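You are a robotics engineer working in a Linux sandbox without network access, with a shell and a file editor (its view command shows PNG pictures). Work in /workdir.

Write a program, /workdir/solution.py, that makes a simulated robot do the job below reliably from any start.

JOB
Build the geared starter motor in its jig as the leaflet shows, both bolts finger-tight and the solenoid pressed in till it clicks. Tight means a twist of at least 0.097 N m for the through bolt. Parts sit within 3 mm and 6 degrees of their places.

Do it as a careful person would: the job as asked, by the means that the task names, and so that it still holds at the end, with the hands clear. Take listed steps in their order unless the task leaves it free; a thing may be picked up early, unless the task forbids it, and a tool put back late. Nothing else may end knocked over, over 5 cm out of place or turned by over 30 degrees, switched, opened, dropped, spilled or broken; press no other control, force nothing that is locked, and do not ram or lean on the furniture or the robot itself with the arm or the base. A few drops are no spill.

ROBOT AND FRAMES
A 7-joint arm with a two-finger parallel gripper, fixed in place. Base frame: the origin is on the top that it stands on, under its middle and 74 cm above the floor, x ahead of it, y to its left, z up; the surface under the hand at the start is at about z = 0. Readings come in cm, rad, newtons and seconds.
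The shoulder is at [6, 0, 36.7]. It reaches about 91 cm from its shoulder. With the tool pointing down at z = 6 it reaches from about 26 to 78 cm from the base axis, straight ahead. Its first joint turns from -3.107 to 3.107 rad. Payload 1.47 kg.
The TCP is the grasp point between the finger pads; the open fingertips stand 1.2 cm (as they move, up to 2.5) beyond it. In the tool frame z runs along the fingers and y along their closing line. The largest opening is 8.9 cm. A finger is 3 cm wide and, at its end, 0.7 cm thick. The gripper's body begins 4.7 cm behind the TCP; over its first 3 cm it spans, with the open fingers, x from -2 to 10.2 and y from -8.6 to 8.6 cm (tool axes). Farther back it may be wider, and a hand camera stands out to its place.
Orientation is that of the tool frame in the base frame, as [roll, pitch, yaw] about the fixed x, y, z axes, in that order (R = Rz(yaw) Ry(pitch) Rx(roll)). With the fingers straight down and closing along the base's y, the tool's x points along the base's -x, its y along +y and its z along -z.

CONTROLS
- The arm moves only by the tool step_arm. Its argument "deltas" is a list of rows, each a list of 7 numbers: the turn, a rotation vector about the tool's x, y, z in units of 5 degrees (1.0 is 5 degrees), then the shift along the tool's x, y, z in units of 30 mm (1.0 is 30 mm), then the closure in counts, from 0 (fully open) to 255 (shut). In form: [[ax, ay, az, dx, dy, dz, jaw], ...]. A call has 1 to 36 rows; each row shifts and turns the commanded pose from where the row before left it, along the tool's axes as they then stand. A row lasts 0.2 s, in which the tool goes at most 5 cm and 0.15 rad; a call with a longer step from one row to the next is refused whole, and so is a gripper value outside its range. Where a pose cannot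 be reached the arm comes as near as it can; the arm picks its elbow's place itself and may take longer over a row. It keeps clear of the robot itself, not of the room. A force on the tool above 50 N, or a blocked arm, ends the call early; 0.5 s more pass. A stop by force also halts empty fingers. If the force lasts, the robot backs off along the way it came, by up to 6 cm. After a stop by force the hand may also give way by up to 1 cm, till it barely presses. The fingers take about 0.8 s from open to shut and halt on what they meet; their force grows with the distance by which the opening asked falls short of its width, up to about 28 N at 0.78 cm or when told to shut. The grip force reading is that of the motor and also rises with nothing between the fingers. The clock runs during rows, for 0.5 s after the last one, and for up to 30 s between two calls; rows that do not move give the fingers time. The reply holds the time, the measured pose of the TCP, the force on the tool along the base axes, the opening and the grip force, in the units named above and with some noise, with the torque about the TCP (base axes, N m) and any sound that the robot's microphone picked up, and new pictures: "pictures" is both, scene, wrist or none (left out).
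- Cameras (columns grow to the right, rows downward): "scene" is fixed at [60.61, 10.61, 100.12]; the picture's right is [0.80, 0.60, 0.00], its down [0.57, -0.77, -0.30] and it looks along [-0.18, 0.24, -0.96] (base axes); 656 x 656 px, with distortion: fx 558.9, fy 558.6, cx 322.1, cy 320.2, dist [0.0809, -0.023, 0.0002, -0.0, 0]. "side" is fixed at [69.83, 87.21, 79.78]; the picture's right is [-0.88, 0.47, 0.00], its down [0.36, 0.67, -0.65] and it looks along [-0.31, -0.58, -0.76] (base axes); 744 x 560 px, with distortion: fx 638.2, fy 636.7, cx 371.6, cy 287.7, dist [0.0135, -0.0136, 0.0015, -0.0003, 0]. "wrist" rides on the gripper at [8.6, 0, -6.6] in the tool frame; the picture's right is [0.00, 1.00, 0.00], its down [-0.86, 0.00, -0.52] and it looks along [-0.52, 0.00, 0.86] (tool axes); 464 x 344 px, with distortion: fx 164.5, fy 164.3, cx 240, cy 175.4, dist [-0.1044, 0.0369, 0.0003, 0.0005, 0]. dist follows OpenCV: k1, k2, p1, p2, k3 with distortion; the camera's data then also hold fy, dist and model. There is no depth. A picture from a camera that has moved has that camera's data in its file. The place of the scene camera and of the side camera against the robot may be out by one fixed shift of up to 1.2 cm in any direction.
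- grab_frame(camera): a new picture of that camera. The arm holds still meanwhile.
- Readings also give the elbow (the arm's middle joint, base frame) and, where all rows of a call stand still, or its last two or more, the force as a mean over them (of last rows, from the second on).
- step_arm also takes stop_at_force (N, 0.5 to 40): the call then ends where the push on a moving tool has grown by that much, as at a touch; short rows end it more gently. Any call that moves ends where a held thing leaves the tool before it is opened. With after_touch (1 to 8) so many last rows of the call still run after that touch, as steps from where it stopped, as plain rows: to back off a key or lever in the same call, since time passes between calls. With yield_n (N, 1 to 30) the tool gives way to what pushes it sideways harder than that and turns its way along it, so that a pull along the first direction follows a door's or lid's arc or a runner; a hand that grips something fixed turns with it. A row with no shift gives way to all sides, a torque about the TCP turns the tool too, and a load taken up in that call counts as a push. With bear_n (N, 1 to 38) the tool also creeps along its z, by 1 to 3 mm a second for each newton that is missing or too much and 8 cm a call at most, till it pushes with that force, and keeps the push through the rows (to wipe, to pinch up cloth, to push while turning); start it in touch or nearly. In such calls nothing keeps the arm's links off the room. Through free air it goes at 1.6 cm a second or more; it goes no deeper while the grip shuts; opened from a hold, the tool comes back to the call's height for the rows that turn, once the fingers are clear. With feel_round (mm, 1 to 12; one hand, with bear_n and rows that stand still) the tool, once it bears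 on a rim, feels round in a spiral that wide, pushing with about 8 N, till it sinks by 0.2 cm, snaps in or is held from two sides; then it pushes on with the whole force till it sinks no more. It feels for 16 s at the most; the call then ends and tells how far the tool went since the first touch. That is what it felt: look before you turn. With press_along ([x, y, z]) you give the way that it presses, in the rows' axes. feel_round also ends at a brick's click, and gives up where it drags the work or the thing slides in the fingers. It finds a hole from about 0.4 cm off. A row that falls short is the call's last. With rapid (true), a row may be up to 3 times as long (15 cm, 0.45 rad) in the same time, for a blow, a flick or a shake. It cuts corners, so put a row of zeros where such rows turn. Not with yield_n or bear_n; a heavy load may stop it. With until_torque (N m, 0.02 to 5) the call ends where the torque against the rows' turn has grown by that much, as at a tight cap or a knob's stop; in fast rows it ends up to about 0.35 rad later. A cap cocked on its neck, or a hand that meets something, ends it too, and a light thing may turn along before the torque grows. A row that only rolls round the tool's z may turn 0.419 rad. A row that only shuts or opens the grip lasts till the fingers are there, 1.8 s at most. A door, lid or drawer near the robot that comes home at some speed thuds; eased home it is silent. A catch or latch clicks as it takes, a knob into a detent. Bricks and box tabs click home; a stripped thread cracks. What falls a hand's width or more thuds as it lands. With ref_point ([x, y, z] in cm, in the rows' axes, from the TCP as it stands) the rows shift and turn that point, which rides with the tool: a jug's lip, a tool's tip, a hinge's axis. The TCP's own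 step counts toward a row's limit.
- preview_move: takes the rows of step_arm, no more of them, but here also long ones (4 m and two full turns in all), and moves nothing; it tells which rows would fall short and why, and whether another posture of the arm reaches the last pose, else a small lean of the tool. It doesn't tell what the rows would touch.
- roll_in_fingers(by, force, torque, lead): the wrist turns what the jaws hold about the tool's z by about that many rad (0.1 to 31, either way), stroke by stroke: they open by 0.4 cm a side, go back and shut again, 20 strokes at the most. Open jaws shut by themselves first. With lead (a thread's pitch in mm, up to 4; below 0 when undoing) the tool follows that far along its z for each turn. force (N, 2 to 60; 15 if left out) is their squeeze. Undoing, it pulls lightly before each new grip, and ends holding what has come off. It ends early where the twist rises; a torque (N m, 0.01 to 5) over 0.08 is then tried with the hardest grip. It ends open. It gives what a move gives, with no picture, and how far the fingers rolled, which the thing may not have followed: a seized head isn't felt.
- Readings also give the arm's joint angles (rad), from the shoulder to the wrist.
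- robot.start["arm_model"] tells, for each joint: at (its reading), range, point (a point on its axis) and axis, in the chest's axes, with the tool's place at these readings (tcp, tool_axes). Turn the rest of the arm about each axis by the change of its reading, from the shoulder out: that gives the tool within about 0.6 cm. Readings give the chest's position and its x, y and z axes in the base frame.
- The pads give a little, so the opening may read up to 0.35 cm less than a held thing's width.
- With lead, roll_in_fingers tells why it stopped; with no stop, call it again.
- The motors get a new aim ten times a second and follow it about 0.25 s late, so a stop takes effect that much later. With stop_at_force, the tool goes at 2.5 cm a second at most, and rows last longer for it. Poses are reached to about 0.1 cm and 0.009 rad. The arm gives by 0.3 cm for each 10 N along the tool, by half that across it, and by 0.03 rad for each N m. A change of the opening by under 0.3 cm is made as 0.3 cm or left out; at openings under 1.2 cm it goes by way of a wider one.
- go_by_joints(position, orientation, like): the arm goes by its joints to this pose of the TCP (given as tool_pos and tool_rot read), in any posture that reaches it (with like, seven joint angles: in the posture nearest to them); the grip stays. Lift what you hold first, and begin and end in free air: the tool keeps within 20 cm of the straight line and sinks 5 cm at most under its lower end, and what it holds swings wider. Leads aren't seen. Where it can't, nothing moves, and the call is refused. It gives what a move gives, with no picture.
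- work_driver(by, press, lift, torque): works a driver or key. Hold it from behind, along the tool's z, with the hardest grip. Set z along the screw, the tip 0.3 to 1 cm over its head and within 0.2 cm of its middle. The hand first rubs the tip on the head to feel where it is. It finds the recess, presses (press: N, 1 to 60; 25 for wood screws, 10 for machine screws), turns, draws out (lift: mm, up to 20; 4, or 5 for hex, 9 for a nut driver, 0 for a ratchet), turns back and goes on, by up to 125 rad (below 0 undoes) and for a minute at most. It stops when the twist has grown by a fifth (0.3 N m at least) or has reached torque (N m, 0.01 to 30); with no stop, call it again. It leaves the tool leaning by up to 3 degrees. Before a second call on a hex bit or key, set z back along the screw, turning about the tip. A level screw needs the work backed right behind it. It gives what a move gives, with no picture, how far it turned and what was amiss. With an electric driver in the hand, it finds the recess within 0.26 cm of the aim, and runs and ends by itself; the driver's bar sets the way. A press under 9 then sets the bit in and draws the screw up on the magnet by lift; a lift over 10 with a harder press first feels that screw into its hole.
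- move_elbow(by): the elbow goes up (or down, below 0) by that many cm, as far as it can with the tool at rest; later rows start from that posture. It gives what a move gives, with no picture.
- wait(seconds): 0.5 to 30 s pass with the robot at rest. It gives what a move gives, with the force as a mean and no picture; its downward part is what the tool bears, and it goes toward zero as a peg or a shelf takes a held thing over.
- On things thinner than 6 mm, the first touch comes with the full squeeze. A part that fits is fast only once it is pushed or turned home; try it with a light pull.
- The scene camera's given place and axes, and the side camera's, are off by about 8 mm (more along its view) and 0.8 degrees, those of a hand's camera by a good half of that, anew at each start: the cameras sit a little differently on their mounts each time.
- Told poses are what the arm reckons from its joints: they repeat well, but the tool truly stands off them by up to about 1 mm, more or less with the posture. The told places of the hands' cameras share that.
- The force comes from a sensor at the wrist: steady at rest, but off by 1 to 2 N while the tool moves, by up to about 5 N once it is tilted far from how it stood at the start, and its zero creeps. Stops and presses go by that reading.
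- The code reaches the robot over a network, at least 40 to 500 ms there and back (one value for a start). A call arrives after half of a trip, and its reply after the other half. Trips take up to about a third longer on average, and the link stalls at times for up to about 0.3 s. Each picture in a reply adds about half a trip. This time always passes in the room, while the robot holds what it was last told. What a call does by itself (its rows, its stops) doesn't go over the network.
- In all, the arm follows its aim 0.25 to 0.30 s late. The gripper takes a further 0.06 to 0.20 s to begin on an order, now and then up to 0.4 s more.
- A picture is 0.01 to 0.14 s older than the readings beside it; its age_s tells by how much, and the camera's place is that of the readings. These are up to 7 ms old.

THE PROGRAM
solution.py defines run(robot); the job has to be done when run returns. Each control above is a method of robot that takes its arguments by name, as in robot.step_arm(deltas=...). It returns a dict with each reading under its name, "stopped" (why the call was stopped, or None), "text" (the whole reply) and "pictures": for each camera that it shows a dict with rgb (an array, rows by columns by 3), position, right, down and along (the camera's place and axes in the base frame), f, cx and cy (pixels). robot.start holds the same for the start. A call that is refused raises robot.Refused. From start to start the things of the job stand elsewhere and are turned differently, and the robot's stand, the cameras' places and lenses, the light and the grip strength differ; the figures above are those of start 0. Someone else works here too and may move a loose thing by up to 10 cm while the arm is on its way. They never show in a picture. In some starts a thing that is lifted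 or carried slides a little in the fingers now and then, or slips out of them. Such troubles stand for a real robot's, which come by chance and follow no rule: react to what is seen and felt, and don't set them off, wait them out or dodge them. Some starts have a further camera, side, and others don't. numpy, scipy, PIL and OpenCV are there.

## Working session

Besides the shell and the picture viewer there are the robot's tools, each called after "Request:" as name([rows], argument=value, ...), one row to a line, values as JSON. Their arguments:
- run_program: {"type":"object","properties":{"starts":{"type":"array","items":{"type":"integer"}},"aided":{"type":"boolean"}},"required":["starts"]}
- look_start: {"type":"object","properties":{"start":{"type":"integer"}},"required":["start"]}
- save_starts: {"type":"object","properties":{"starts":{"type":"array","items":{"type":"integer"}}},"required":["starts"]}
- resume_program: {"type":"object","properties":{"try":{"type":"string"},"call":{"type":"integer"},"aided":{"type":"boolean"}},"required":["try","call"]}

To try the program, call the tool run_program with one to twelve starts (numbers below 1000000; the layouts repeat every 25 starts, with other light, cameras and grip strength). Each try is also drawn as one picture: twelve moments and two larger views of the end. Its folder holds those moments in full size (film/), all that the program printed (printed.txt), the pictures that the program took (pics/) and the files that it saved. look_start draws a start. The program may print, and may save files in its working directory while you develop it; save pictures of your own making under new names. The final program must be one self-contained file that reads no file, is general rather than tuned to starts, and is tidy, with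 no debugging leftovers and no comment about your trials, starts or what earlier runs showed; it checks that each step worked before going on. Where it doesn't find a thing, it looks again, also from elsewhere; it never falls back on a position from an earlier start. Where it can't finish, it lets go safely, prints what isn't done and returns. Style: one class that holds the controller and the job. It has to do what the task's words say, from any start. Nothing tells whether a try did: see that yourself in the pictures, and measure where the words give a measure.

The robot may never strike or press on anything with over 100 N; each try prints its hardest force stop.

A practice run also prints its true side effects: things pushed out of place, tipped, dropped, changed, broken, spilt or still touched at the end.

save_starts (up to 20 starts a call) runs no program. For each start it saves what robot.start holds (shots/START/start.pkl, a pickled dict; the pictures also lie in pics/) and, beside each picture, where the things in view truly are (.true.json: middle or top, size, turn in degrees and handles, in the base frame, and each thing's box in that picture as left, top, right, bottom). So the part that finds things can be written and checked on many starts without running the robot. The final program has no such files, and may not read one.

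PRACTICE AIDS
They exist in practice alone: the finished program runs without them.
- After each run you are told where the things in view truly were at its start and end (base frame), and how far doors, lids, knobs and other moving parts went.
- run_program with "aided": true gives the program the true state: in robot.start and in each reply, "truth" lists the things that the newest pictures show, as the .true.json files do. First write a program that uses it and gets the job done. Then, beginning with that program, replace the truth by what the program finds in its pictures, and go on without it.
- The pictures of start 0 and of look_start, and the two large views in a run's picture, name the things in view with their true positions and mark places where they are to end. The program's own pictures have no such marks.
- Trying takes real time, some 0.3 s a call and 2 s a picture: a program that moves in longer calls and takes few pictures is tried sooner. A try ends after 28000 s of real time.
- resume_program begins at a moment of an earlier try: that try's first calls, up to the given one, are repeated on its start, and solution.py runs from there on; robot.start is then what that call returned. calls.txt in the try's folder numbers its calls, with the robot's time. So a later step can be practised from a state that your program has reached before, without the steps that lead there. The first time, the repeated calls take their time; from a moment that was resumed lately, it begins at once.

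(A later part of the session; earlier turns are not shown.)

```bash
        centres = [self.jig[:3, 3] * (1, 1, 0) + (x, y, 0) for x in line for y in line]
        return [centre for centre in centres if self.on_bench(centre, 12)]

    def missing(self, part):
        """How many parts of that kind are neither in the jig nor known to be anywhere."""
        return (sum(other.model is part.model and other.name not in self.built for other in PARTS.values())
                - sum(seen.model is part.model for seen in self.loose))

    def survey(self, view, centres):
        """Notes the parts that a view shows standing on the bench and that are not known yet."""
        places = [shift(*centre[:2]) for centre in centres]
''')
e.r("        self.survey(view)\n","        self.survey(view, self.bench_centres())\n")
e.r('''            count = sum(other.model is part.model and other.name not in self.built
                        for other in PARTS.values())
            known = [seen for seen in self.loose if seen.model is part.model]
            others = self.things(*known)
''','''            known = [seen for seen in self.loose if seen.model is part.model]
            count, others = self.missing(part) + len(known), self.things(*known)
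''')
e.cut('''        thing = thing._replace(pose=scan_level(view, thing, others, 0.2))''',"    def review(",'''        fit = fit_pose([view], thing._replace(pose=scan_level(view, thing, others, 0.2)), others,
                       [0.1, 0.1, 0.02, 0, 0, 0.1 * bool(period or tilt_of(old.pose) > 0.1)])
        racked = any(shape is old.model and apart(old.pose, self.jig @ shift(*place)) < 0.4
                     for shape, place in IN_RACKS)
        if fit.score > 0.35:
            self.loose.append(Sighting(part.model, fit.pose, max(1 + fit.score, old.score)))
        elif racked or share_in_view(view, thing, others) < 0.3:
            self.loose.append(old._replace(score=max(1.3, old.score)))

    @staticmethod
    def stands_free(seen):
        return (any(part.model is seen.model for part in ON_BENCH)
                and seen.pose[2, 3] < PLATE_TOP + 0.1 and tilt_of(seen.pose) < 0.01)

''')
e.r('''        if part.model is BOLT:
            thing = Thing(BOLT, scan_yaw(view, thing, others, period_of(part)))
''','''        if part.model is BOLT:
            if sample(view.maps[OCHRE], project(view, apply(thing.pose, [[12.6 * UP]]))) < 0.5:
                return Fit(self.built[part.name], 0.0)
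            thing = Thing(BOLT_HEAD, thing.pose)
            thing = thing._replace(pose=edge_scan(view, thing, others, [shift(z=z / 10) for z in range(7)]))
            thing = thing._replace(pose=scan_yaw(view, thing, others, period_of(part)))
''')
e.r("fit = spun if spun.score > kept.score + 0.05 else kept","fit = spun if spun.score > max(kept.score + 0.1, 0.72) else kept")
e.cut("    def search(self, part):","    # ---- picking up",'''    # ---- looking for what is missing

    def traces_of(self, part, view, centres, earlier=None):
        known = [points_of([thing]) for thing in self.things('jig') if thing.model is not RACKS]
        if not view.hand:
            cube = ARM_RADIUS * np.array(list(itertools.product((-1.2, 1.2), repeat=3)))
            known += [np.vstack([cube + self.reply['elbow'], cube + end])
                      for end in (SHOULDER, wrist_of(self.tool))]
            known.append(apply(self.tool, hand_model(WIDEST).points))
        supports = [thing for thing in self.things() if thing.model is RACKS or thing.model is JIG]
        return traces(view, part.model, centres, known, supports, earlier)[:2]

    def leads(self, part):
        """Points at which a part may be: where the fixed cameras show something new, where it
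        was last, and then wherever any camera shows its colours."""
        centres = sorted(self.bench_centres(), key=lambda centre: np.linalg.norm(centre - self.tool[:3, 3]))
        for aside in (0.0, -0.9, 0.9):
            self.park(aside)
            new, old = [], []
            for camera, earlier in self.first_pictures.items():
                view = self.aligned_overview(camera)
                if camera == 'scene' and not aside:
                    self.fixed[2] = self.find_leaflet(view)
                new += self.traces_of(part, view, centres, earlier)
                old += self.traces_of(part, view, centres)
            yield from new[:1] + [middle_of(hint) for hint in self.hints] + new[1:] + old
        for centre in centres:
            view = self.look_at(centre, 0.0, 16.0)
            if view is not None:
                yield from self.traces_of(part, view, [centre])

    def search(self, part):
        tried = []
        for point in self.leads(part):
            if all(np.linalg.norm(point - other) > 3 for other in tried):
                tried.append(point)
                if self.inspect(part, point):
                    self.hints = []
                    return True
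        return False

    def inspect(self, part, point):
        """Looks at a place from three sides and notes the part if it is there."""
        views = [self.look_at(point, yaw) for yaw in np.copysign(2.1, polar(self.tool)[3]) * np.r_[1, 0, -1]]
        views, seat = [view for view in views if view is not None], self.seat_of(part)
        guesses = [pose for pose in (self.jig @ seat, *(hint.pose for hint in self.hints))
                   if np.linalg.norm(middle_of(Thing(part.model, pose)) - point) < 7]
        if len(views) < 2:
            return False
        pose = find_any_way_up(views, part.model, period_of(part), point, guesses, self.things())
        if pose is None:
            return False
        pose = self.settled(part, pose)
        if in_seat(part, self.jig @ seat, pose):
            self.built[part.name] = seat
        else:
            self.loose.append(Sighting(part.model, pose, 3.0))
        return True

    def settled(self, part, pose):
        """The pose made upright and put on the bench, where it is nearly so."""
        middle, axis = middle_of(Thing(part.model, pose)), pose[:3, 2]
        if tilt_of(pose) > lie_of(part, pose):
            pose, axis = turn_about(middle, np.pi * pose[:3, 0]) @ pose, -axis
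        if tilt_of(pose) < 0.25 / np.ptp(part.model.points, axis=0).max():
            pose = turn_about(middle, swing(axis, UP)) @ pose
        points = apply(pose, part.model.points)
        gap = min(point[2] - self.floor_at(point) for point in points)
        return raised(pose, -gap) if abs(gap) < 0.22 else pose

''')
e.cut("    def plan_place(self, part, in_hand):","    def check_grip(self):",'''    def plan_place(self, part, grip, in_hand, things):
        """The part's seat in the jig's frame, turned so that the hand has the most room."""
        seat, hand, count = self.seat_of(part), hand_model(max(grip.width, 1.2) + 0.8), part.folds or 24
        for short in np.arange(0, 0.1 + part.fallen.slides * (not grip.usual), 0.5):
            best = Fit(None, -np.inf)
            for angle in np.arange(count) * 2 * np.pi / count:
                tool = self.jig @ seat @ turn(z=angle) @ inverse(in_hand)
                if reachable(raised(tool, short)) and reachable(raised(tool, part.lead + 2)):
                    room = room_for(hand, raised(tool, short + 0.25), things, 1.0)
                    score = room + 2 * min(room, 0.3) - 0.15 * roll_cost(tool)
                    if room > (0.1 if grip.usual else 0.5) and score > best.score:
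                        best = Fit(seat @ turn(z=angle), score)
            if best.pose is not None:
                return Goal(best.pose, short)
        return None

    def free_spots(self, things):
        """Places on the bench with much room round them and at a handy distance from the arm."""
        def merit(spot):
            handy = 0.4 * min(8 - abs(np.linalg.norm(spot[:2] - SHOULDER[:2]) - 45), 0)
            return clearance(spot + np.outer((0.5, 6.0), UP), things, 12.0) + handy

        spots = apply(self.jig, [(x, y, 0) for x in range(-32, 41, 4) for y in range(-18, 7, 4)]) * (1, 1, 0)
        return sorted(spots, key=merit, reverse=True)[:8]

    @staticmethod
    def plan_rest(part, grip, in_hand, things, spots, tilt):
        """Where to put a part on the bench so that it comes to rest with the given tilt."""
        def miss(lean):
            return abs(lie_of(part, pointing_down((0, 0, 0), 0, lean) @ in_hand) - tilt)

        hand, slack = hand_model(grip.width), 0.3 if tilt else part.fallen.rights
        leans = wrap(np.arctan2(in_hand[0, 2], -in_hand[2, 2]) + np.arange(128) * np.pi / 64)
        for off, lean in sorted((miss(lean) + abs(lean) / 50, lean) for lean in leans[abs(leans) < 1.15]):
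            tool, short = pointing_down((0, 0, 0), 0, lean), 1.5 * (off > 0.9)
            height = -apply(tool @ in_hand, part.model.points)[:, 2].min()
            if off > slack or room_over_bench(hand, raised(tool, height + short)) < 0.1:
                continue
            for spot, yaw in itertools.product(spots, (1.4, -1.4, 0.7, -0.7, 0.0)):
                tool = pointing_down(spot + height * UP, azimuth(spot) + yaw, lean)
                if (reachable(tool) and reachable(raised(tool, 12))
                        and room_for(hand, raised(tool, short + 1), things, 1.5) > 1
                        and clearance(apply(tool @ in_hand, part.model.points), things) > 1.5):
                    return Goal(tool @ in_hand, short)
        return None

    def plan_grasp(self, part, seen):
        """The best grip on a loose part, and whether it takes the part straight into the jig.
        If none does, it is one for standing the part on the bench, or else for laying it there."""
        things = self.things(seen)
        spots, yaw_now = self.free_spots(things), polar(self.tool)[3]

        @lru_cache(None)
        def merit(number):
            grip = grips[number]
            tool, hand = seen.pose @ grip.tool, hand_model(grip.opening)
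            if not all(reachable(raised(tool, up)) for up in (0, 4, 8, 12)):
                return -np.inf
            room = room_over_bench(hand_model(grip.width), tool)
            for up in (0, 3, 6):
                room = min(room, room_for(hand, backed_off(tool, up), things, 1.5))
                if room < 0.1:
                    return -np.inf
            closed = [Thing(hand_model(grip.width + 0.3), tool)]
            if not grip.usual and room_round(closed, [Thing(*seen[:2])], 0.1) < 0.03:
                return -np.inf
            eye = apply(tool, CAMERA)
            sight = apply(seen.pose, grip.pivot * UP) - eye
            hidden = cast(things, eye, unit(sight[None]), 0.7)[0][0] < np.linalg.norm(sight) - 1.5
            return (room + 4 * min(room, 0.5) - grip.cost - roll_cost(tool) - 0.8 * hidden
                    - 0.1 * abs(polar(tool)[3] - yaw_now)
                    - sum(apart(tool, old) < 2 and np.linalg.norm(spin_of(inverse(old) @ tool)) < 0.4
                          for old in self.tried_grasps))

        def best_grip(serves):
            best, most = None, -np.inf
            for number in np.argsort([grip.cost for grip in grips]):
                if 3.5 - grips[number].cost > most and merit(number) > most and serves(grips[number]):
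                    best, most = grips[number], merit(number)
            return best

        def goes_in(grip):
            return ((grip.usual or not part.fallen.rights and grip.tool[2, 2] < -0.4)
                    and self.plan_place(part, grip, inverse(grip.tool), things))

        def rests(tilt):
            return lambda grip: self.plan_rest(part, grip, inverse(grip.tool), things, spots, tilt)

        grips = list(usual_grips(part)) if tilt_of(seen.pose) < 0.6 else []
        chosen = best_grip(goes_in)
        if chosen is None:
            grips += other_grips(part, seen.pose)
            chosen = best_grip(goes_in)
        if chosen is not None:
            return chosen, True
        chosen = part.fallen.rights and best_grip(rests(0.0)) or best_grip(rests(part.fallen.tilt))
        if chosen is None:
            raise Trouble(f'the hand cannot get at the {part.name}')
        return chosen, False

    def choose(self, part):
        """The likeliest of the loose parts of that kind that the hand can take, and its plan."""
        options = [seen for seen in self.loose if seen.model is part.model]
        options.sort(key=lambda seen: apart(seen.pose, self.tool) / 10 * (seen.score > 1) - 4 * seen.score)
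        for seen in options:
            with suppress(Trouble):
                return seen, *self.plan_grasp(part, seen)
        for seen in options:
            self.doubt(seen)
        raise Trouble(f'no {part.name} is seen where the hand gets at it')

    def doubt(self, seen):
        """Has a part looked for anew, beginning where it seemed to be."""
        self.forget(seen)
        self.hints.append(Thing(*seen[:2]))

    def hover(self, seen, grip):
        grasp, top = seen.pose @ grip.tool, points_of([seen[:2]])[:, 2].max()
        low = apply(grasp, fingertip(grip.width) * UP)[2]
        self.jaw = jaw_for(grip.opening)
        self.travel(backed_off(grasp, max(top + 2, CARRY_HEIGHT) - low))

    def pick(self, part):
        """Takes up a part. Returns whether it is held so that it can go into the jig."""
        if abs(self.reply['joint angles'][2]) > 1.3:
            self.unwind()
        seen, grip, goes_in = self.choose(part)
        for _ in range(6):
            self.hover(seen, grip)
            above, before = self.look(), seen.pose
            self.confirm(above, part, seen)
            self.review(above, before)
            seen, grip, goes_in = self.choose(part)
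            if apart(seen.pose, before) < 1.5:
                break
        self.hover(seen, grip)
        try:
            self.take(part, seen, grip, above)
        except Trouble:
            self.tried_grasps.append(seen.pose @ grip.tool)
            self.doubt(seen)
            raise
        way = seen.pose[:3, 2] if grip.usual else UP
        distance = max(6.0, (part.lead + 1) * (apart(seen.pose, self.jig) < 6))
        if not self.follow([shift(*up * way) @ self.aim for up in (0.2, 0.6, 1.2, distance)], 8.0):
            raise Trouble(f'the {part.name} did not come up')
        return goes_in

    def take(self, part, seen, grip, above):
        """Goes down round a part, closes on it and finds how it sits in the fingers."""
        grasp = seen.pose @ grip.tool
        if not self.follow([grasp], 2.5, stop_at_force=5):
            if self.tool[2, 3] > grasp[2, 3] + 0.2:
                raise Trouble(f'the fingers met something beside the {part.name}')
            self.follow([raised(self.aim, 0.15)], 2.0)
        near, thing, others = self.look(), Thing(*seen[:2]), self.things(seen)
        keyed = bool(period_of(part)) or not grip.usual
        in_view = share_in_view(near, thing, others) > 0.25
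        sigmas = [0.2, 0.2, 0.06, 0, 0, 0.1 * keyed]
        if in_view and self.stands_free(seen) and fit_pose([near], thing, others, sigmas).score < 0.4:
            raise Trouble(f'the {part.name} is not between the fingers')
        fit = fit_pose([above, near][:1 + in_view], thing, others, sigmas)
        self.grip(-1)
        view = self.look()
        if abs(self.opening - grip.width) > 0.35:
            raise Trouble(f'the fingers did not close on the {part.name}')
        self.forget(seen)
        pose = self.tool @ squared(part, grip, inverse(self.tool) @ (fit if fit.score > 0.3 else seen).pose)
        fit = fit_pose([view], Thing(part.model, pose), others, [0.1, 0.1, 0.01, 0.01, 0.01, 0.05 * keyed])
        self.held, self.hold, self.taken_from = part, grip, seen.pose
        self.in_hand = inverse(self.tool) @ (fit.pose if in_view and fit.score > 0.4 else pose)

''')
e.r('''class Trouble(Exception):''','''def squared(part, grip, in_hand):
    """A part's pose in the tool frame once the closing fingers have centred and aligned it."""
    pinch, axis = apply(in_hand, grip.pivot * UP), in_hand[:3, 2]
    aligned = unit(axis * ((0, 1, 0) if abs(axis[1]) > 0.7 else (1, 0, 1)))
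    in_hand = shift(y=-pinch[1]) @ turn_about(pinch, swing(axis, aligned)) @ in_hand
    if grip.usual and part.flats is not None:
        return in_hand @ turn(z=wrap(yaw_of(inverse(in_hand)), period_of(part)))
    return in_hand


class Trouble(Exception):''')
e.r("        self.hints = []\n        self.first","        self.hints = []\n        self.tried_grasps = []\n        self.first")
e.cut("    def check_grip(self):","    # ---- putting in",'''    def holding(self):
        return self.held is not None and self.opening > self.hold.width - 0.45

    def check_grip(self):
        if not self.holding():
            raise Trouble(f'the {self.held.name} has slipped')

    def see_held(self, view):
        """Finds how the part sits in the fingers now."""
        self.check_grip()
        part, others, usual = self.held, self.things('held'), self.hold.usual
        keyed = usual and bool(period_of(part))
        thing = Thing(BOLT_HEAD if part.model is BOLT else part.model, self.tool @ self.in_hand)
        pinch = self.tool @ shift(*apply(self.in_hand, self.hold.pivot * UP))
        tilts = 0.0 if part.model is BOLT else 1.0
        sigmas = [0.1, 0.1, 0.01 if usual else 0.05, 0.01 * tilts, (0.01 if usual else 0.02) * tilts, 0.05 * keyed]
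        fit = fit_pose([view], thing, others, sigmas, frame=pinch)
        slides = [pinch @ shift(x, 0, z) @ turn(y=angle) @ inverse(pinch)
                  for x in np.arange(-0.72, 0.73, 0.08) for z in np.arange(-0.4, 0.9, 0.08)
                  for angle in np.unique(tilts * np.arange(-0.3, 0.31, 0.03))]
        slid = fit_pose([view], thing._replace(pose=edge_scan(view, thing, others, slides)), others,
                        [0.3, 0.1, 0.3, 0.01 * tilts, 0.1 * tilts, 0.1 * keyed], frame=pinch)
        before, after = (project(view, apply(pose, thing.model.points)) for pose in (fit.pose, slid.pose))
        if slid.score > fit.score + 0.1 and np.linalg.norm(after - before, axis=1).max() > 2:
            fit = slid
        if fit.score >= 0.4:
            self.in_hand = inverse(self.tool) @ fit.pose
        elif usual:
            raise Trouble(f'the {part.name} is not seen in the fingers')
        if part.model is BOLT:
            self.see_bolt_tip(view)

    def see_bolt_tip(self, view):
        """A held bolt can only tilt straight towards the camera or away from it, which shows
        in nothing but where its colour ends."""
        pose, eye = self.tool @ self.in_hand, view.pose[:3, 3]
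        head, tip = apply(pose, 12.1 * UP), pose[:3, 3]
        across = np.cross(unit(tip - head), unit(eye - tip)) @ self.tool[:3, 1]
        if abs(across) < 0.2:
            return
        axis, angles = np.sign(across) * self.tool[:3, 1], np.arange(-0.35, 0.35, 0.002)
        tips = head + Rotation.from_rotvec(np.outer(angles, axis)).apply(tip - head)
        end = np.argmax(sample(view.maps[GOLD], project(view, tips)[None])[0] < 0.3)
        angle = angles[end] - 0.008
        if end and abs(angle) > 0.019:
            self.in_hand = inverse(self.tool) @ turn_about(head, angle * axis) @ pose

''')
e.r('''        self.see_held(view)
        self.see_jig(view)
''','''        self.see_held(view)
        if self.hold.usual or share_in_view(view, Thing(JIG, self.jig), self.things('jig')) > 0.5:
            self.see_jig(view)
''')
e.r('''            entry = apply(cover.pose @ inverse(self.built['end cover']), entry + part.lead * UP)
''','''            if cover.score > 0.5:
                entry = apply(cover.pose @ inverse(self.built['end cover']), entry + part.lead * UP)
''')
e.cut("    def lower(self,","    # ---- fastening",'''    def lower(self, entry, home, lead, end=-0.5, enough=0.15):
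        """Lowers the held part till it bears. Where it is stopped before it is low enough, it
        tries a little to each side. Returns how far over its seat it stands."""
        way = [raised(entry, lead + 0.4), raised(entry, lead - 0.55), raised(home, lead - 0.8),
               raised(home, end)]
        probes, lowest, aside, centre = [], np.inf, np.zeros(3), np.zeros(3)
        while True:
            self.follow([shift(*aside) @ pose for pose in way if pose[2, 3] < self.aim[2, 3]],
                        1.1, stop_at_force=8)
            self.check_grip()
            gap = self.tool[2, 3] - home[2, 3]
            if gap < lowest - 0.35:
                probes, lowest, centre = list(PROBES), gap, aside
            if gap < enough or not probes:
                return gap
            aside = centre + probes.pop(0)
            start = raised(entry if gap > lead - 0.55 else home, gap + 0.3)
            self.follow([raised(self.aim, 0.3), shift(*aside) @ start], 2.0)

    def let_go(self):
        """Opens the fingers a little and draws them up off the part."""
        thing = Thing(self.held.model, self.tool @ self.in_hand)
        self.grip(max(self.opening, 1.2) + 0.8)
        if not self.hold.usual:
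            self.still(8)
        self.held, self.hints = None, [thing]
        low = apply(self.tool, fingertip(self.opening) * UP)[2] - 1.5 * abs(self.tool[2, 0])
        self.rise(max(points_of([thing])[:, 2].max() - low, 0) + 2.0)

    def place(self, part):
        for _ in range(4):
            goal = self.plan_place(part, self.hold, self.in_hand, self.things('held'))
            if goal is None:
                raise Trouble(f'the {part.name} cannot be put in as it is held')
            self.travel(raised(self.jig @ goal.pose @ inverse(self.in_hand), part.lead + 2.0))
            entry, home = self.line_up(part, goal.pose)
            if apart(entry, self.tool) < 0.6 and np.linalg.norm(spin_of(inverse(entry) @ self.tool)) < 0.06:
                break
        self.follow([raised(entry, part.lead + 0.6)], 4.0)
        if part.model is BOLT:
            # Once it is well into the cover it is let go in any case, as it would lift the cover.
            end, enough = max(goal.short, BOLT_SINKS), part.lead - 2.0
        else:
            end, enough = goal.short or -0.5, goal.short + 0.15
        if self.lower(entry, home, part.lead, end, enough) > enough + (0.15 if self.hold.usual else 0.3):
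            raise Trouble(f'the {part.name} does not go into its seat')
        self.let_go()
        self.built[part.name] = goal.pose
        self.check_seated(part, self.look() if self.hold.usual else None)
        self.hints = []

    def check_seated(self, part, view=None):
        """Strikes a part off those in the jig unless it is seen in its seat."""
        seat = self.built[part.name]
        if view is None:
            view = self.look_at(apply(self.jig @ seat, height_of(part.model) * UP), 0.0, 5.0) or self.look()
        with suppress(Trouble):
            self.see_jig(view)
        fit = self.see_built(view, part)
        if fit.score < 0.45 or not in_seat(part, seat, fit.pose):
            del self.built[part.name]
            self.hints.append(Thing(part.model, self.jig @ seat))
            raise Trouble(f'the {part.name} does not sit in its place')

    def set_down(self, part, back=False):
        """Puts the held part on a free spot, upright if it can, or back where it was."""
        with suppress(Trouble):
            self.see_held(self.look())
        self.check_grip()
        things, goal = self.things('held'), None
        for tilt in () if back else (0.0, part.fallen.tilt):
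            goal = goal or self.plan_rest(part, self.hold, self.in_hand, things, self.free_spots(things), tilt)
        home = (goal.pose if goal else self.taken_from) @ inverse(self.in_hand)
        self.travel(raised(home, 7.0))
        if goal is None:
            self.lower(home, home, 6.0, enough=0.5)
        elif self.follow([raised(home, goal.short + 0.6)], 2.5, stop_at_force=5):
            self.follow([raised(home, goal.short or -0.4)], 0.5, stop_at_force=3)
        self.check_grip()
        self.let_go()

    def recover(self):
        """Gets the hand empty and up after a step that did not work."""
        part = self.held
        if self.holding():
            self.follow([raised(self.aim, 1.0)], 2.0)
            with suppress(Trouble):
                self.set_down(part, back=not part.fallen.rights)
        if self.holding():
            self.follow([raised(self.aim, -self.tool[2, 3])], 2.5, stop_at_force=4)
            self.let_go()
        elif self.held:
            self.hints = [Thing(part.model, pose) for pose in (self.taken_from, self.jig @ self.seat_of(part))]
            self.held, self.knocked = None, apart(self.tool, self.jig) < 15
        if self.jaw == 255:
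            self.grip(self.opening + 1.0)
        self.rise(max(1.0, 20 - self.tool[2, 3]))

    def advance(self, part):
        """Takes the next step towards having the part in the jig. Returns False if it is lost."""
        if self.missing(part) > 0:
            return self.search(part)
        last = PARTS[list(self.built)[-1]] if self.built else None
        knocked, self.knocked = self.knocked, False
        if knocked and last and not any(last.model is shape for shape in (SHAFT, PLANET, BOLT)):
            self.check_seated(last)
        if self.pick(part):
            self.place(part)
        else:
            self.set_down(part)
        return True

    def put_in(self, parts):
        """Works on the first of the parts that is not in the jig, till all are."""
        steps = Counter()
        while todo := [part for part in parts if part.name not in self.built]:
            part = todo[0]
            if steps[part.name] > 14:
                raise Trouble(f'the {part.name} could not be put in')
            steps[part.name] += 1
            try:
                if not self.advance(part):
                    print(f'The {part.name} is not to be seen.')
                    steps[part.name] += 7
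            except (Trouble, self.robot.Refused) as trouble:
                print(f'Trying again, as {trouble}.')
                self.recover()

    def persist(self, step, *arguments):
        """Takes a step, up to three times where it does not work."""
        for _ in range(2):
            try:
                return step(*arguments)
            except (Trouble, self.robot.Refused) as trouble:
                print(f'Trying again, as {trouble}.')
                self.recover()
        return step(*arguments)

''')
e.r('''        pose = self.jig @ shift(*self.built[part.name][:3, 3]) @ turn(z=yaw_of(fit.pose))
''','''        x, y, z = self.built[part.name][:3, 3]
        if fit.pose[2, 3] > z + 0.3:
            z = fit.pose[2, 3]
            self.built[part.name] = shift(x, y, min(z, part.seat))
        pose = self.jig @ shift(x, y, z) @ turn(z=yaw_of(fit.pose))
''')
e.r("        self.reach_for(bolt, bolt.width","        self.persist(self.reach_for, bolt, bolt.width")
e.r("        self.follow([raised(self.aim, 3.0)], 5.0)\n","        self.rise(3.0)\n")
e.r("        self.follow([raised(start, 3.0)], 4.0)\n","        self.rise(start[2, 3] + 3.0 - self.aim[2, 3])\n")
e.cut("    def build(self):","    StarterBuilder(robot).build()",'''    def build(self):
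        *motor, solenoid = PARTS.values()
        if self.jig is None:
            self.find_jig()
            self.persist(self.calibrate_hand_camera)
        self.put_in(motor)
        self.tighten_bolts()
        self.tight, self.clicked = True, False
        self.put_in([solenoid])
        self.persist(self.press_home, solenoid)
        self.check_seated(solenoid, self.look())
        self.park()

    def work(self):
        """Does the job, or as much of it as can be done."""
        try:
            self.build()
            print('The starter motor is built.')
        except (Trouble, self.robot.Refused) as trouble:
            with suppress(Trouble, self.robot.Refused):
                self.recover()
                self.rise(10.0)
            left = [f'the {name} is not in its place' for name in PARTS if name not in self.built]
            left += ['the bolts are not tight'] * (not self.tight)
            left += ['the solenoid is not pressed in'] * (not (self.tight and self.clicked))
            print(f'Stopped, as {trouble}. Not done: {"; ".join(left)}.')


def run(robot):
''')
e.r("    StarterBuilder(robot).build()","    StarterBuilder(robot).work()")
e.r("        self.clicked = False\n        self.note","        self.knocked = self.tight = self.clicked = False\n        self.note")
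e.w()

e=Ed('dev/harness.py')
e.r("('robot', 'reply', 'fixed', 'held', 'loose')}","('robot', 'reply', 'fixed', 'held', 'loose', 'hints', 'hold', 'first_pictures')}\n    d['hold'] = s.hold and tuple(s.hold); d['hints'] = [(_mname(x.model), x.pose) for x in s.hints]")
e.r("'put_back', 'search', 'set_upright')","'set_down', 'search')")
e.r("lambda s, r, *a, **k: print('    grasp', polar(r)))","lambda s, r, p, seen: print('    grasp' if r[0].usual and r[1] else '!! GRASP', polar(seen.pose @ r[0].tool).round(2), 'w', r[0].width, 'in', r[1], _p6(turn(x=np.pi) @ inverse(r[0].tool))[4]))")
e.r("if p.model is m), 'jig' if m is JIG else '?')","if p.model is m), 'jig' if m is JIG else 'through bolt' if m is BOLT_HEAD else '?')")
e.r("_quiet('survey');","_quiet('inspect'); _quiet('survey');")
e.r("def _true_in_hand(","""def _inspected(s, r, part, point):
    T = [t for t in _G['truth'] or [] if part.name.startswith(t['name'])]
    t = min(T, key=lambda t: np.linalg.norm(point - t['centre'])) if T else None
    x = s.loose[-1] if r and part.name not in s.built else None
    if x: _G['views'].append((_G['pic'], _mname(x.model), x.pose, 1))
    print('!! INSPECT', _G['n'], *(('at', apply(inverse(s.jig), middle_of(x)).round(1), 'tilt', round(np.degrees(tilt_of(x.pose))), 'err', t and (middle_of(x) - t['centre']).round(1), t and t['tilt']) if x else (r, apply(inverse(s.jig), point).round(), t and (apply(inverse(s.jig), t['centre']).round(1), t['tilt']))))
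_wrapm('inspect', _inspected)
def _true_in_hand(""")
e.r("if np.linalg.norm(d) > .22 or 1 < t['tilt'] < 179: print('!! SLID', s.held.name, 'call', _G['n'], d.round(2), 'tilt', t['tilt'])",
    "e = round(np.degrees(tilt_of(s.tool @ s.in_hand)))\n        if np.linalg.norm(d) > .22 or min(abs(t['tilt'] - e), abs(180 - t['tilt'] - e)) > 1: print('!! SLID', s.held.name, 'call', _G['n'], d.round(2), 'tilt', t['tilt'], e)")
e.r("    b.fixed = [Thing(m, p)","    h = d.pop('hold', None); b.hold = h and Grip(*h); b.hints = [Thing(next(p.model for p in PARTS.values() if p.name.startswith(x[0])), x[1]) for x in d.pop('hints', [])]; b.first_pictures = {'scene': None}\n    b.fixed = [Thing(m, p)")
e.r("def _main(b): b.build()","def _main(b): b.work()")
e.r("if not q: _loose(s, None)","if not q and name != 'inspect': _loose(s, None)")
e.w()
Ed('dev/t1.py').r(";b.__dict__.update(s);return b",";h=s.pop('hold',None);b.hold=h and Grip(*h);b.hints=[Thing(MOD[x[0]],x[1]) for x in s.pop('hints',[])];b.tried_grasps=[];b.__dict__.update(s);return b").w()
E
cd dev; cat > t_pl.py <<'E'
from t1 import *
cv2.setNumThreads(1)
from multiprocessing import Pool
def job(a):
    r,f,*_=a;d=load(r['run']);b=builder(d,r['views'][0]);P=PARTS[r['part']];t=time.time()
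    seen=Sighting(P.model,b.settled(P,f[0]),3);b.loose=[s for s in b.loose if np.linalg.norm(middle_of(s)-middle_of(seen))>1]+[seen]
    for q in PARTS.values():
        if q is P: break
        b.built[q.name]=b.seat_of(q)
        if q.model is not P.model: b.loose=[s for s in b.loose if s.model is not q.model]
    try:
        g,direct=b.plan_grasp(P,seen);tool=seen.pose@g.tool;ih=inverse(g.tool);T=b.things(seen)
        o=f"{'u' if g.usual else 'w' if g.width==P.fallen.waist[1] else 'e'}{np.degrees(np.arccos(-tool[2,2].clip(-1,1)))*np.sign(tool[2,0]):.0f}"
        if direct: o+=f" in{np.degrees(np.arctan2(ih[0,2],-ih[2,2])):.0f}/{b.plan_place(P,g,ih,T).short}"
        else:
            G=b.plan_rest(P,g,ih,T,b.free_spots(T),0) or b.plan_rest(P,g,ih,T,b.free_spots(T),P.fallen.tilt);o+=f" rest{np.degrees(lie_of(P,G.pose)):.0f}"
    except Trouble as e: o='NONE'
    return r,o,time.time()-t
if __name__=='__main__':
    A=[a for a in pickle.load(open('any.pkl','rb')) if a[3]<1 and (a[0]['t']['tilt']>2 or a[0]['t']['foot_top_z'][0]>.5) or a[4]>175 and 'brush' in a[0]['part']];by={}
    A=[a for a in A if len(sys.argv)<2 or any(x in a[0]['part'] for x in sys.argv[1:])]
    for r,o,dt in Pool(2).map(job,A,1): by.setdefault(r['part'].rstrip(' 123'),[]).append(f"s{r['run'][9:]} t{r['t']['tilt']} {o} {dt:.0f}s|")
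    for k,v in by.items(): print(k,*v)
E
OMP_NUM_THREADS=1 OPENBLAS_NUM_THREADS=1 timeout 570 python3 t_pl.py 2>&1 | tail -12
```

```text
drive shaft s10 t75 w25 in-51/2.0 1s| s13 t75 w23 in-56/2.0 4s| s5 t75 w-24 in51/2.0 5s| s6 t87 w37 in-51/2.0 1s| s7 t75 e47 rest90 5s| s9 t78 w36 in-39/2.0 2s|
planet gear s10 t90 w14 rest37 2s| s10 t0 NONE 25s| s13 t0 u0 in0/0.0 1s| s13 t64 NONE 6s| s13 t180 u30 in30/0.0 0s| s3 t0 u6 in6/0.0 3s| s3 t0 u6 in6/0.0 4s| s5 t90 NONE 2s| s5 t0 u-0 in0/0.0 2s| s7 t90 w36 rest39 2s| s7 t180 u12 in12/0.0 2s|
armature s10 t0 u-0 in0/0.0 1s| s13 t90 NONE 0s| s3 t90 w33 in-62/0.0 3s| s4 t90 e-11 rest90 4s| s5 t90 w33 in-62/0.0 3s| s6 t13 u-14 in-0/0.0 2s| s7 t90 e-34 rest90 4s| s9 t90 e11 rest90 5s|
field casing s10 t90 w39 rest3 15s| s13 t90 w-11 rest14 11s| s4 t90 w33 rest8 8s| s6 t90 e-17 rest90 2s| s7 t90 w28 rest11 17s| s9 t90 e-45 rest90 3s|
through bolt s10 t17 u16 in0/0.0 1s| s10 t84 e-6 rest90 5s| s13 t86 e-4 rest90 6s| s3 t90 e-0 rest90 4s| s3 t88 e-6 rest90 1s| s4 t56 w-24 in51/3.5 8s| s5 t88 NONE 1s| s7 t92 w-17 rest87 2s| s9 t88 e6 rest90 2s| s9 t88 e-17 rest90 2s|
solenoid s10 t90 w22 rest90 16s| s13 t0 u-0 in0/0.0 0s| s4 t90 w-19 rest90 8s| s5 t143 w42 rest90 15s| s6 t0 u0 in-0/0.0 0s| s9 t90 w36 rest90 2s|
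ring gear s13 t90 w46 rest14 3s|
gear shield s13 t0 u12 in12/0.0 2s| s4 t16 u-16 in0/0.0 0s| s6 t180 w58 rest79 24s| s7 t180 w57 rest79 21s|
end cover s13 t180 NONE 0s| s3 t180 w56 rest73 5s| s7 t43 NONE 0s| s9 t3 u3 in-0/0.0 0s|
brush plate s5 t5 u-5 in-0/0.0 0s| s6 t0 w-39 rest76 27s|
```

```bash
cd /workdir && cat mk.sh && wc -l src/*.py dev/*.py
```

```text
#!/bin/bash
cd /workdir; cat src/1_vision.py src/2_job.py > solution.py
if [ "$1" = dev ]; then cat dev/harness.py >> solution.py; [ -n "$2" ] && cat "$2" >> solution.py; fi
python3 -c "import ast;ast.parse(open('/workdir/solution.py').read())"
   690 src/1_vision.py
  1145 src/2_job.py
    55 dev/base.py
    14 dev/cal0.py
    25 dev/cal1.py
    12 dev/cal2.py
    30 dev/cal3.py
    34 dev/col.py
    16 dev/drops.py
     7 dev/ed.py
   122 dev/harness.py
    97 dev/lib.py
     8 dev/m2.py
    22 dev/m3.py
    12 dev/m4.py
     7 dev/m5.py
     9 dev/m_drop.py
     4 dev/mkres.py
    11 dev/mont.py
    24 dev/show.py
    21 dev/t1.py
    18 dev/t_any.py
    24 dev/t_hand.py
    10 dev/t_jig.py
    23 dev/t_pl.py
    25 dev/t_plan.py
    53 dev/t_scene.py
    14 dev/t_tip.py
     9 dev/t_tip2.py
    17 dev/t_tr.py
    29 dev/x.py
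    45 dev/x_drop.py
    20 dev/x_noise.py
  2652 total
```

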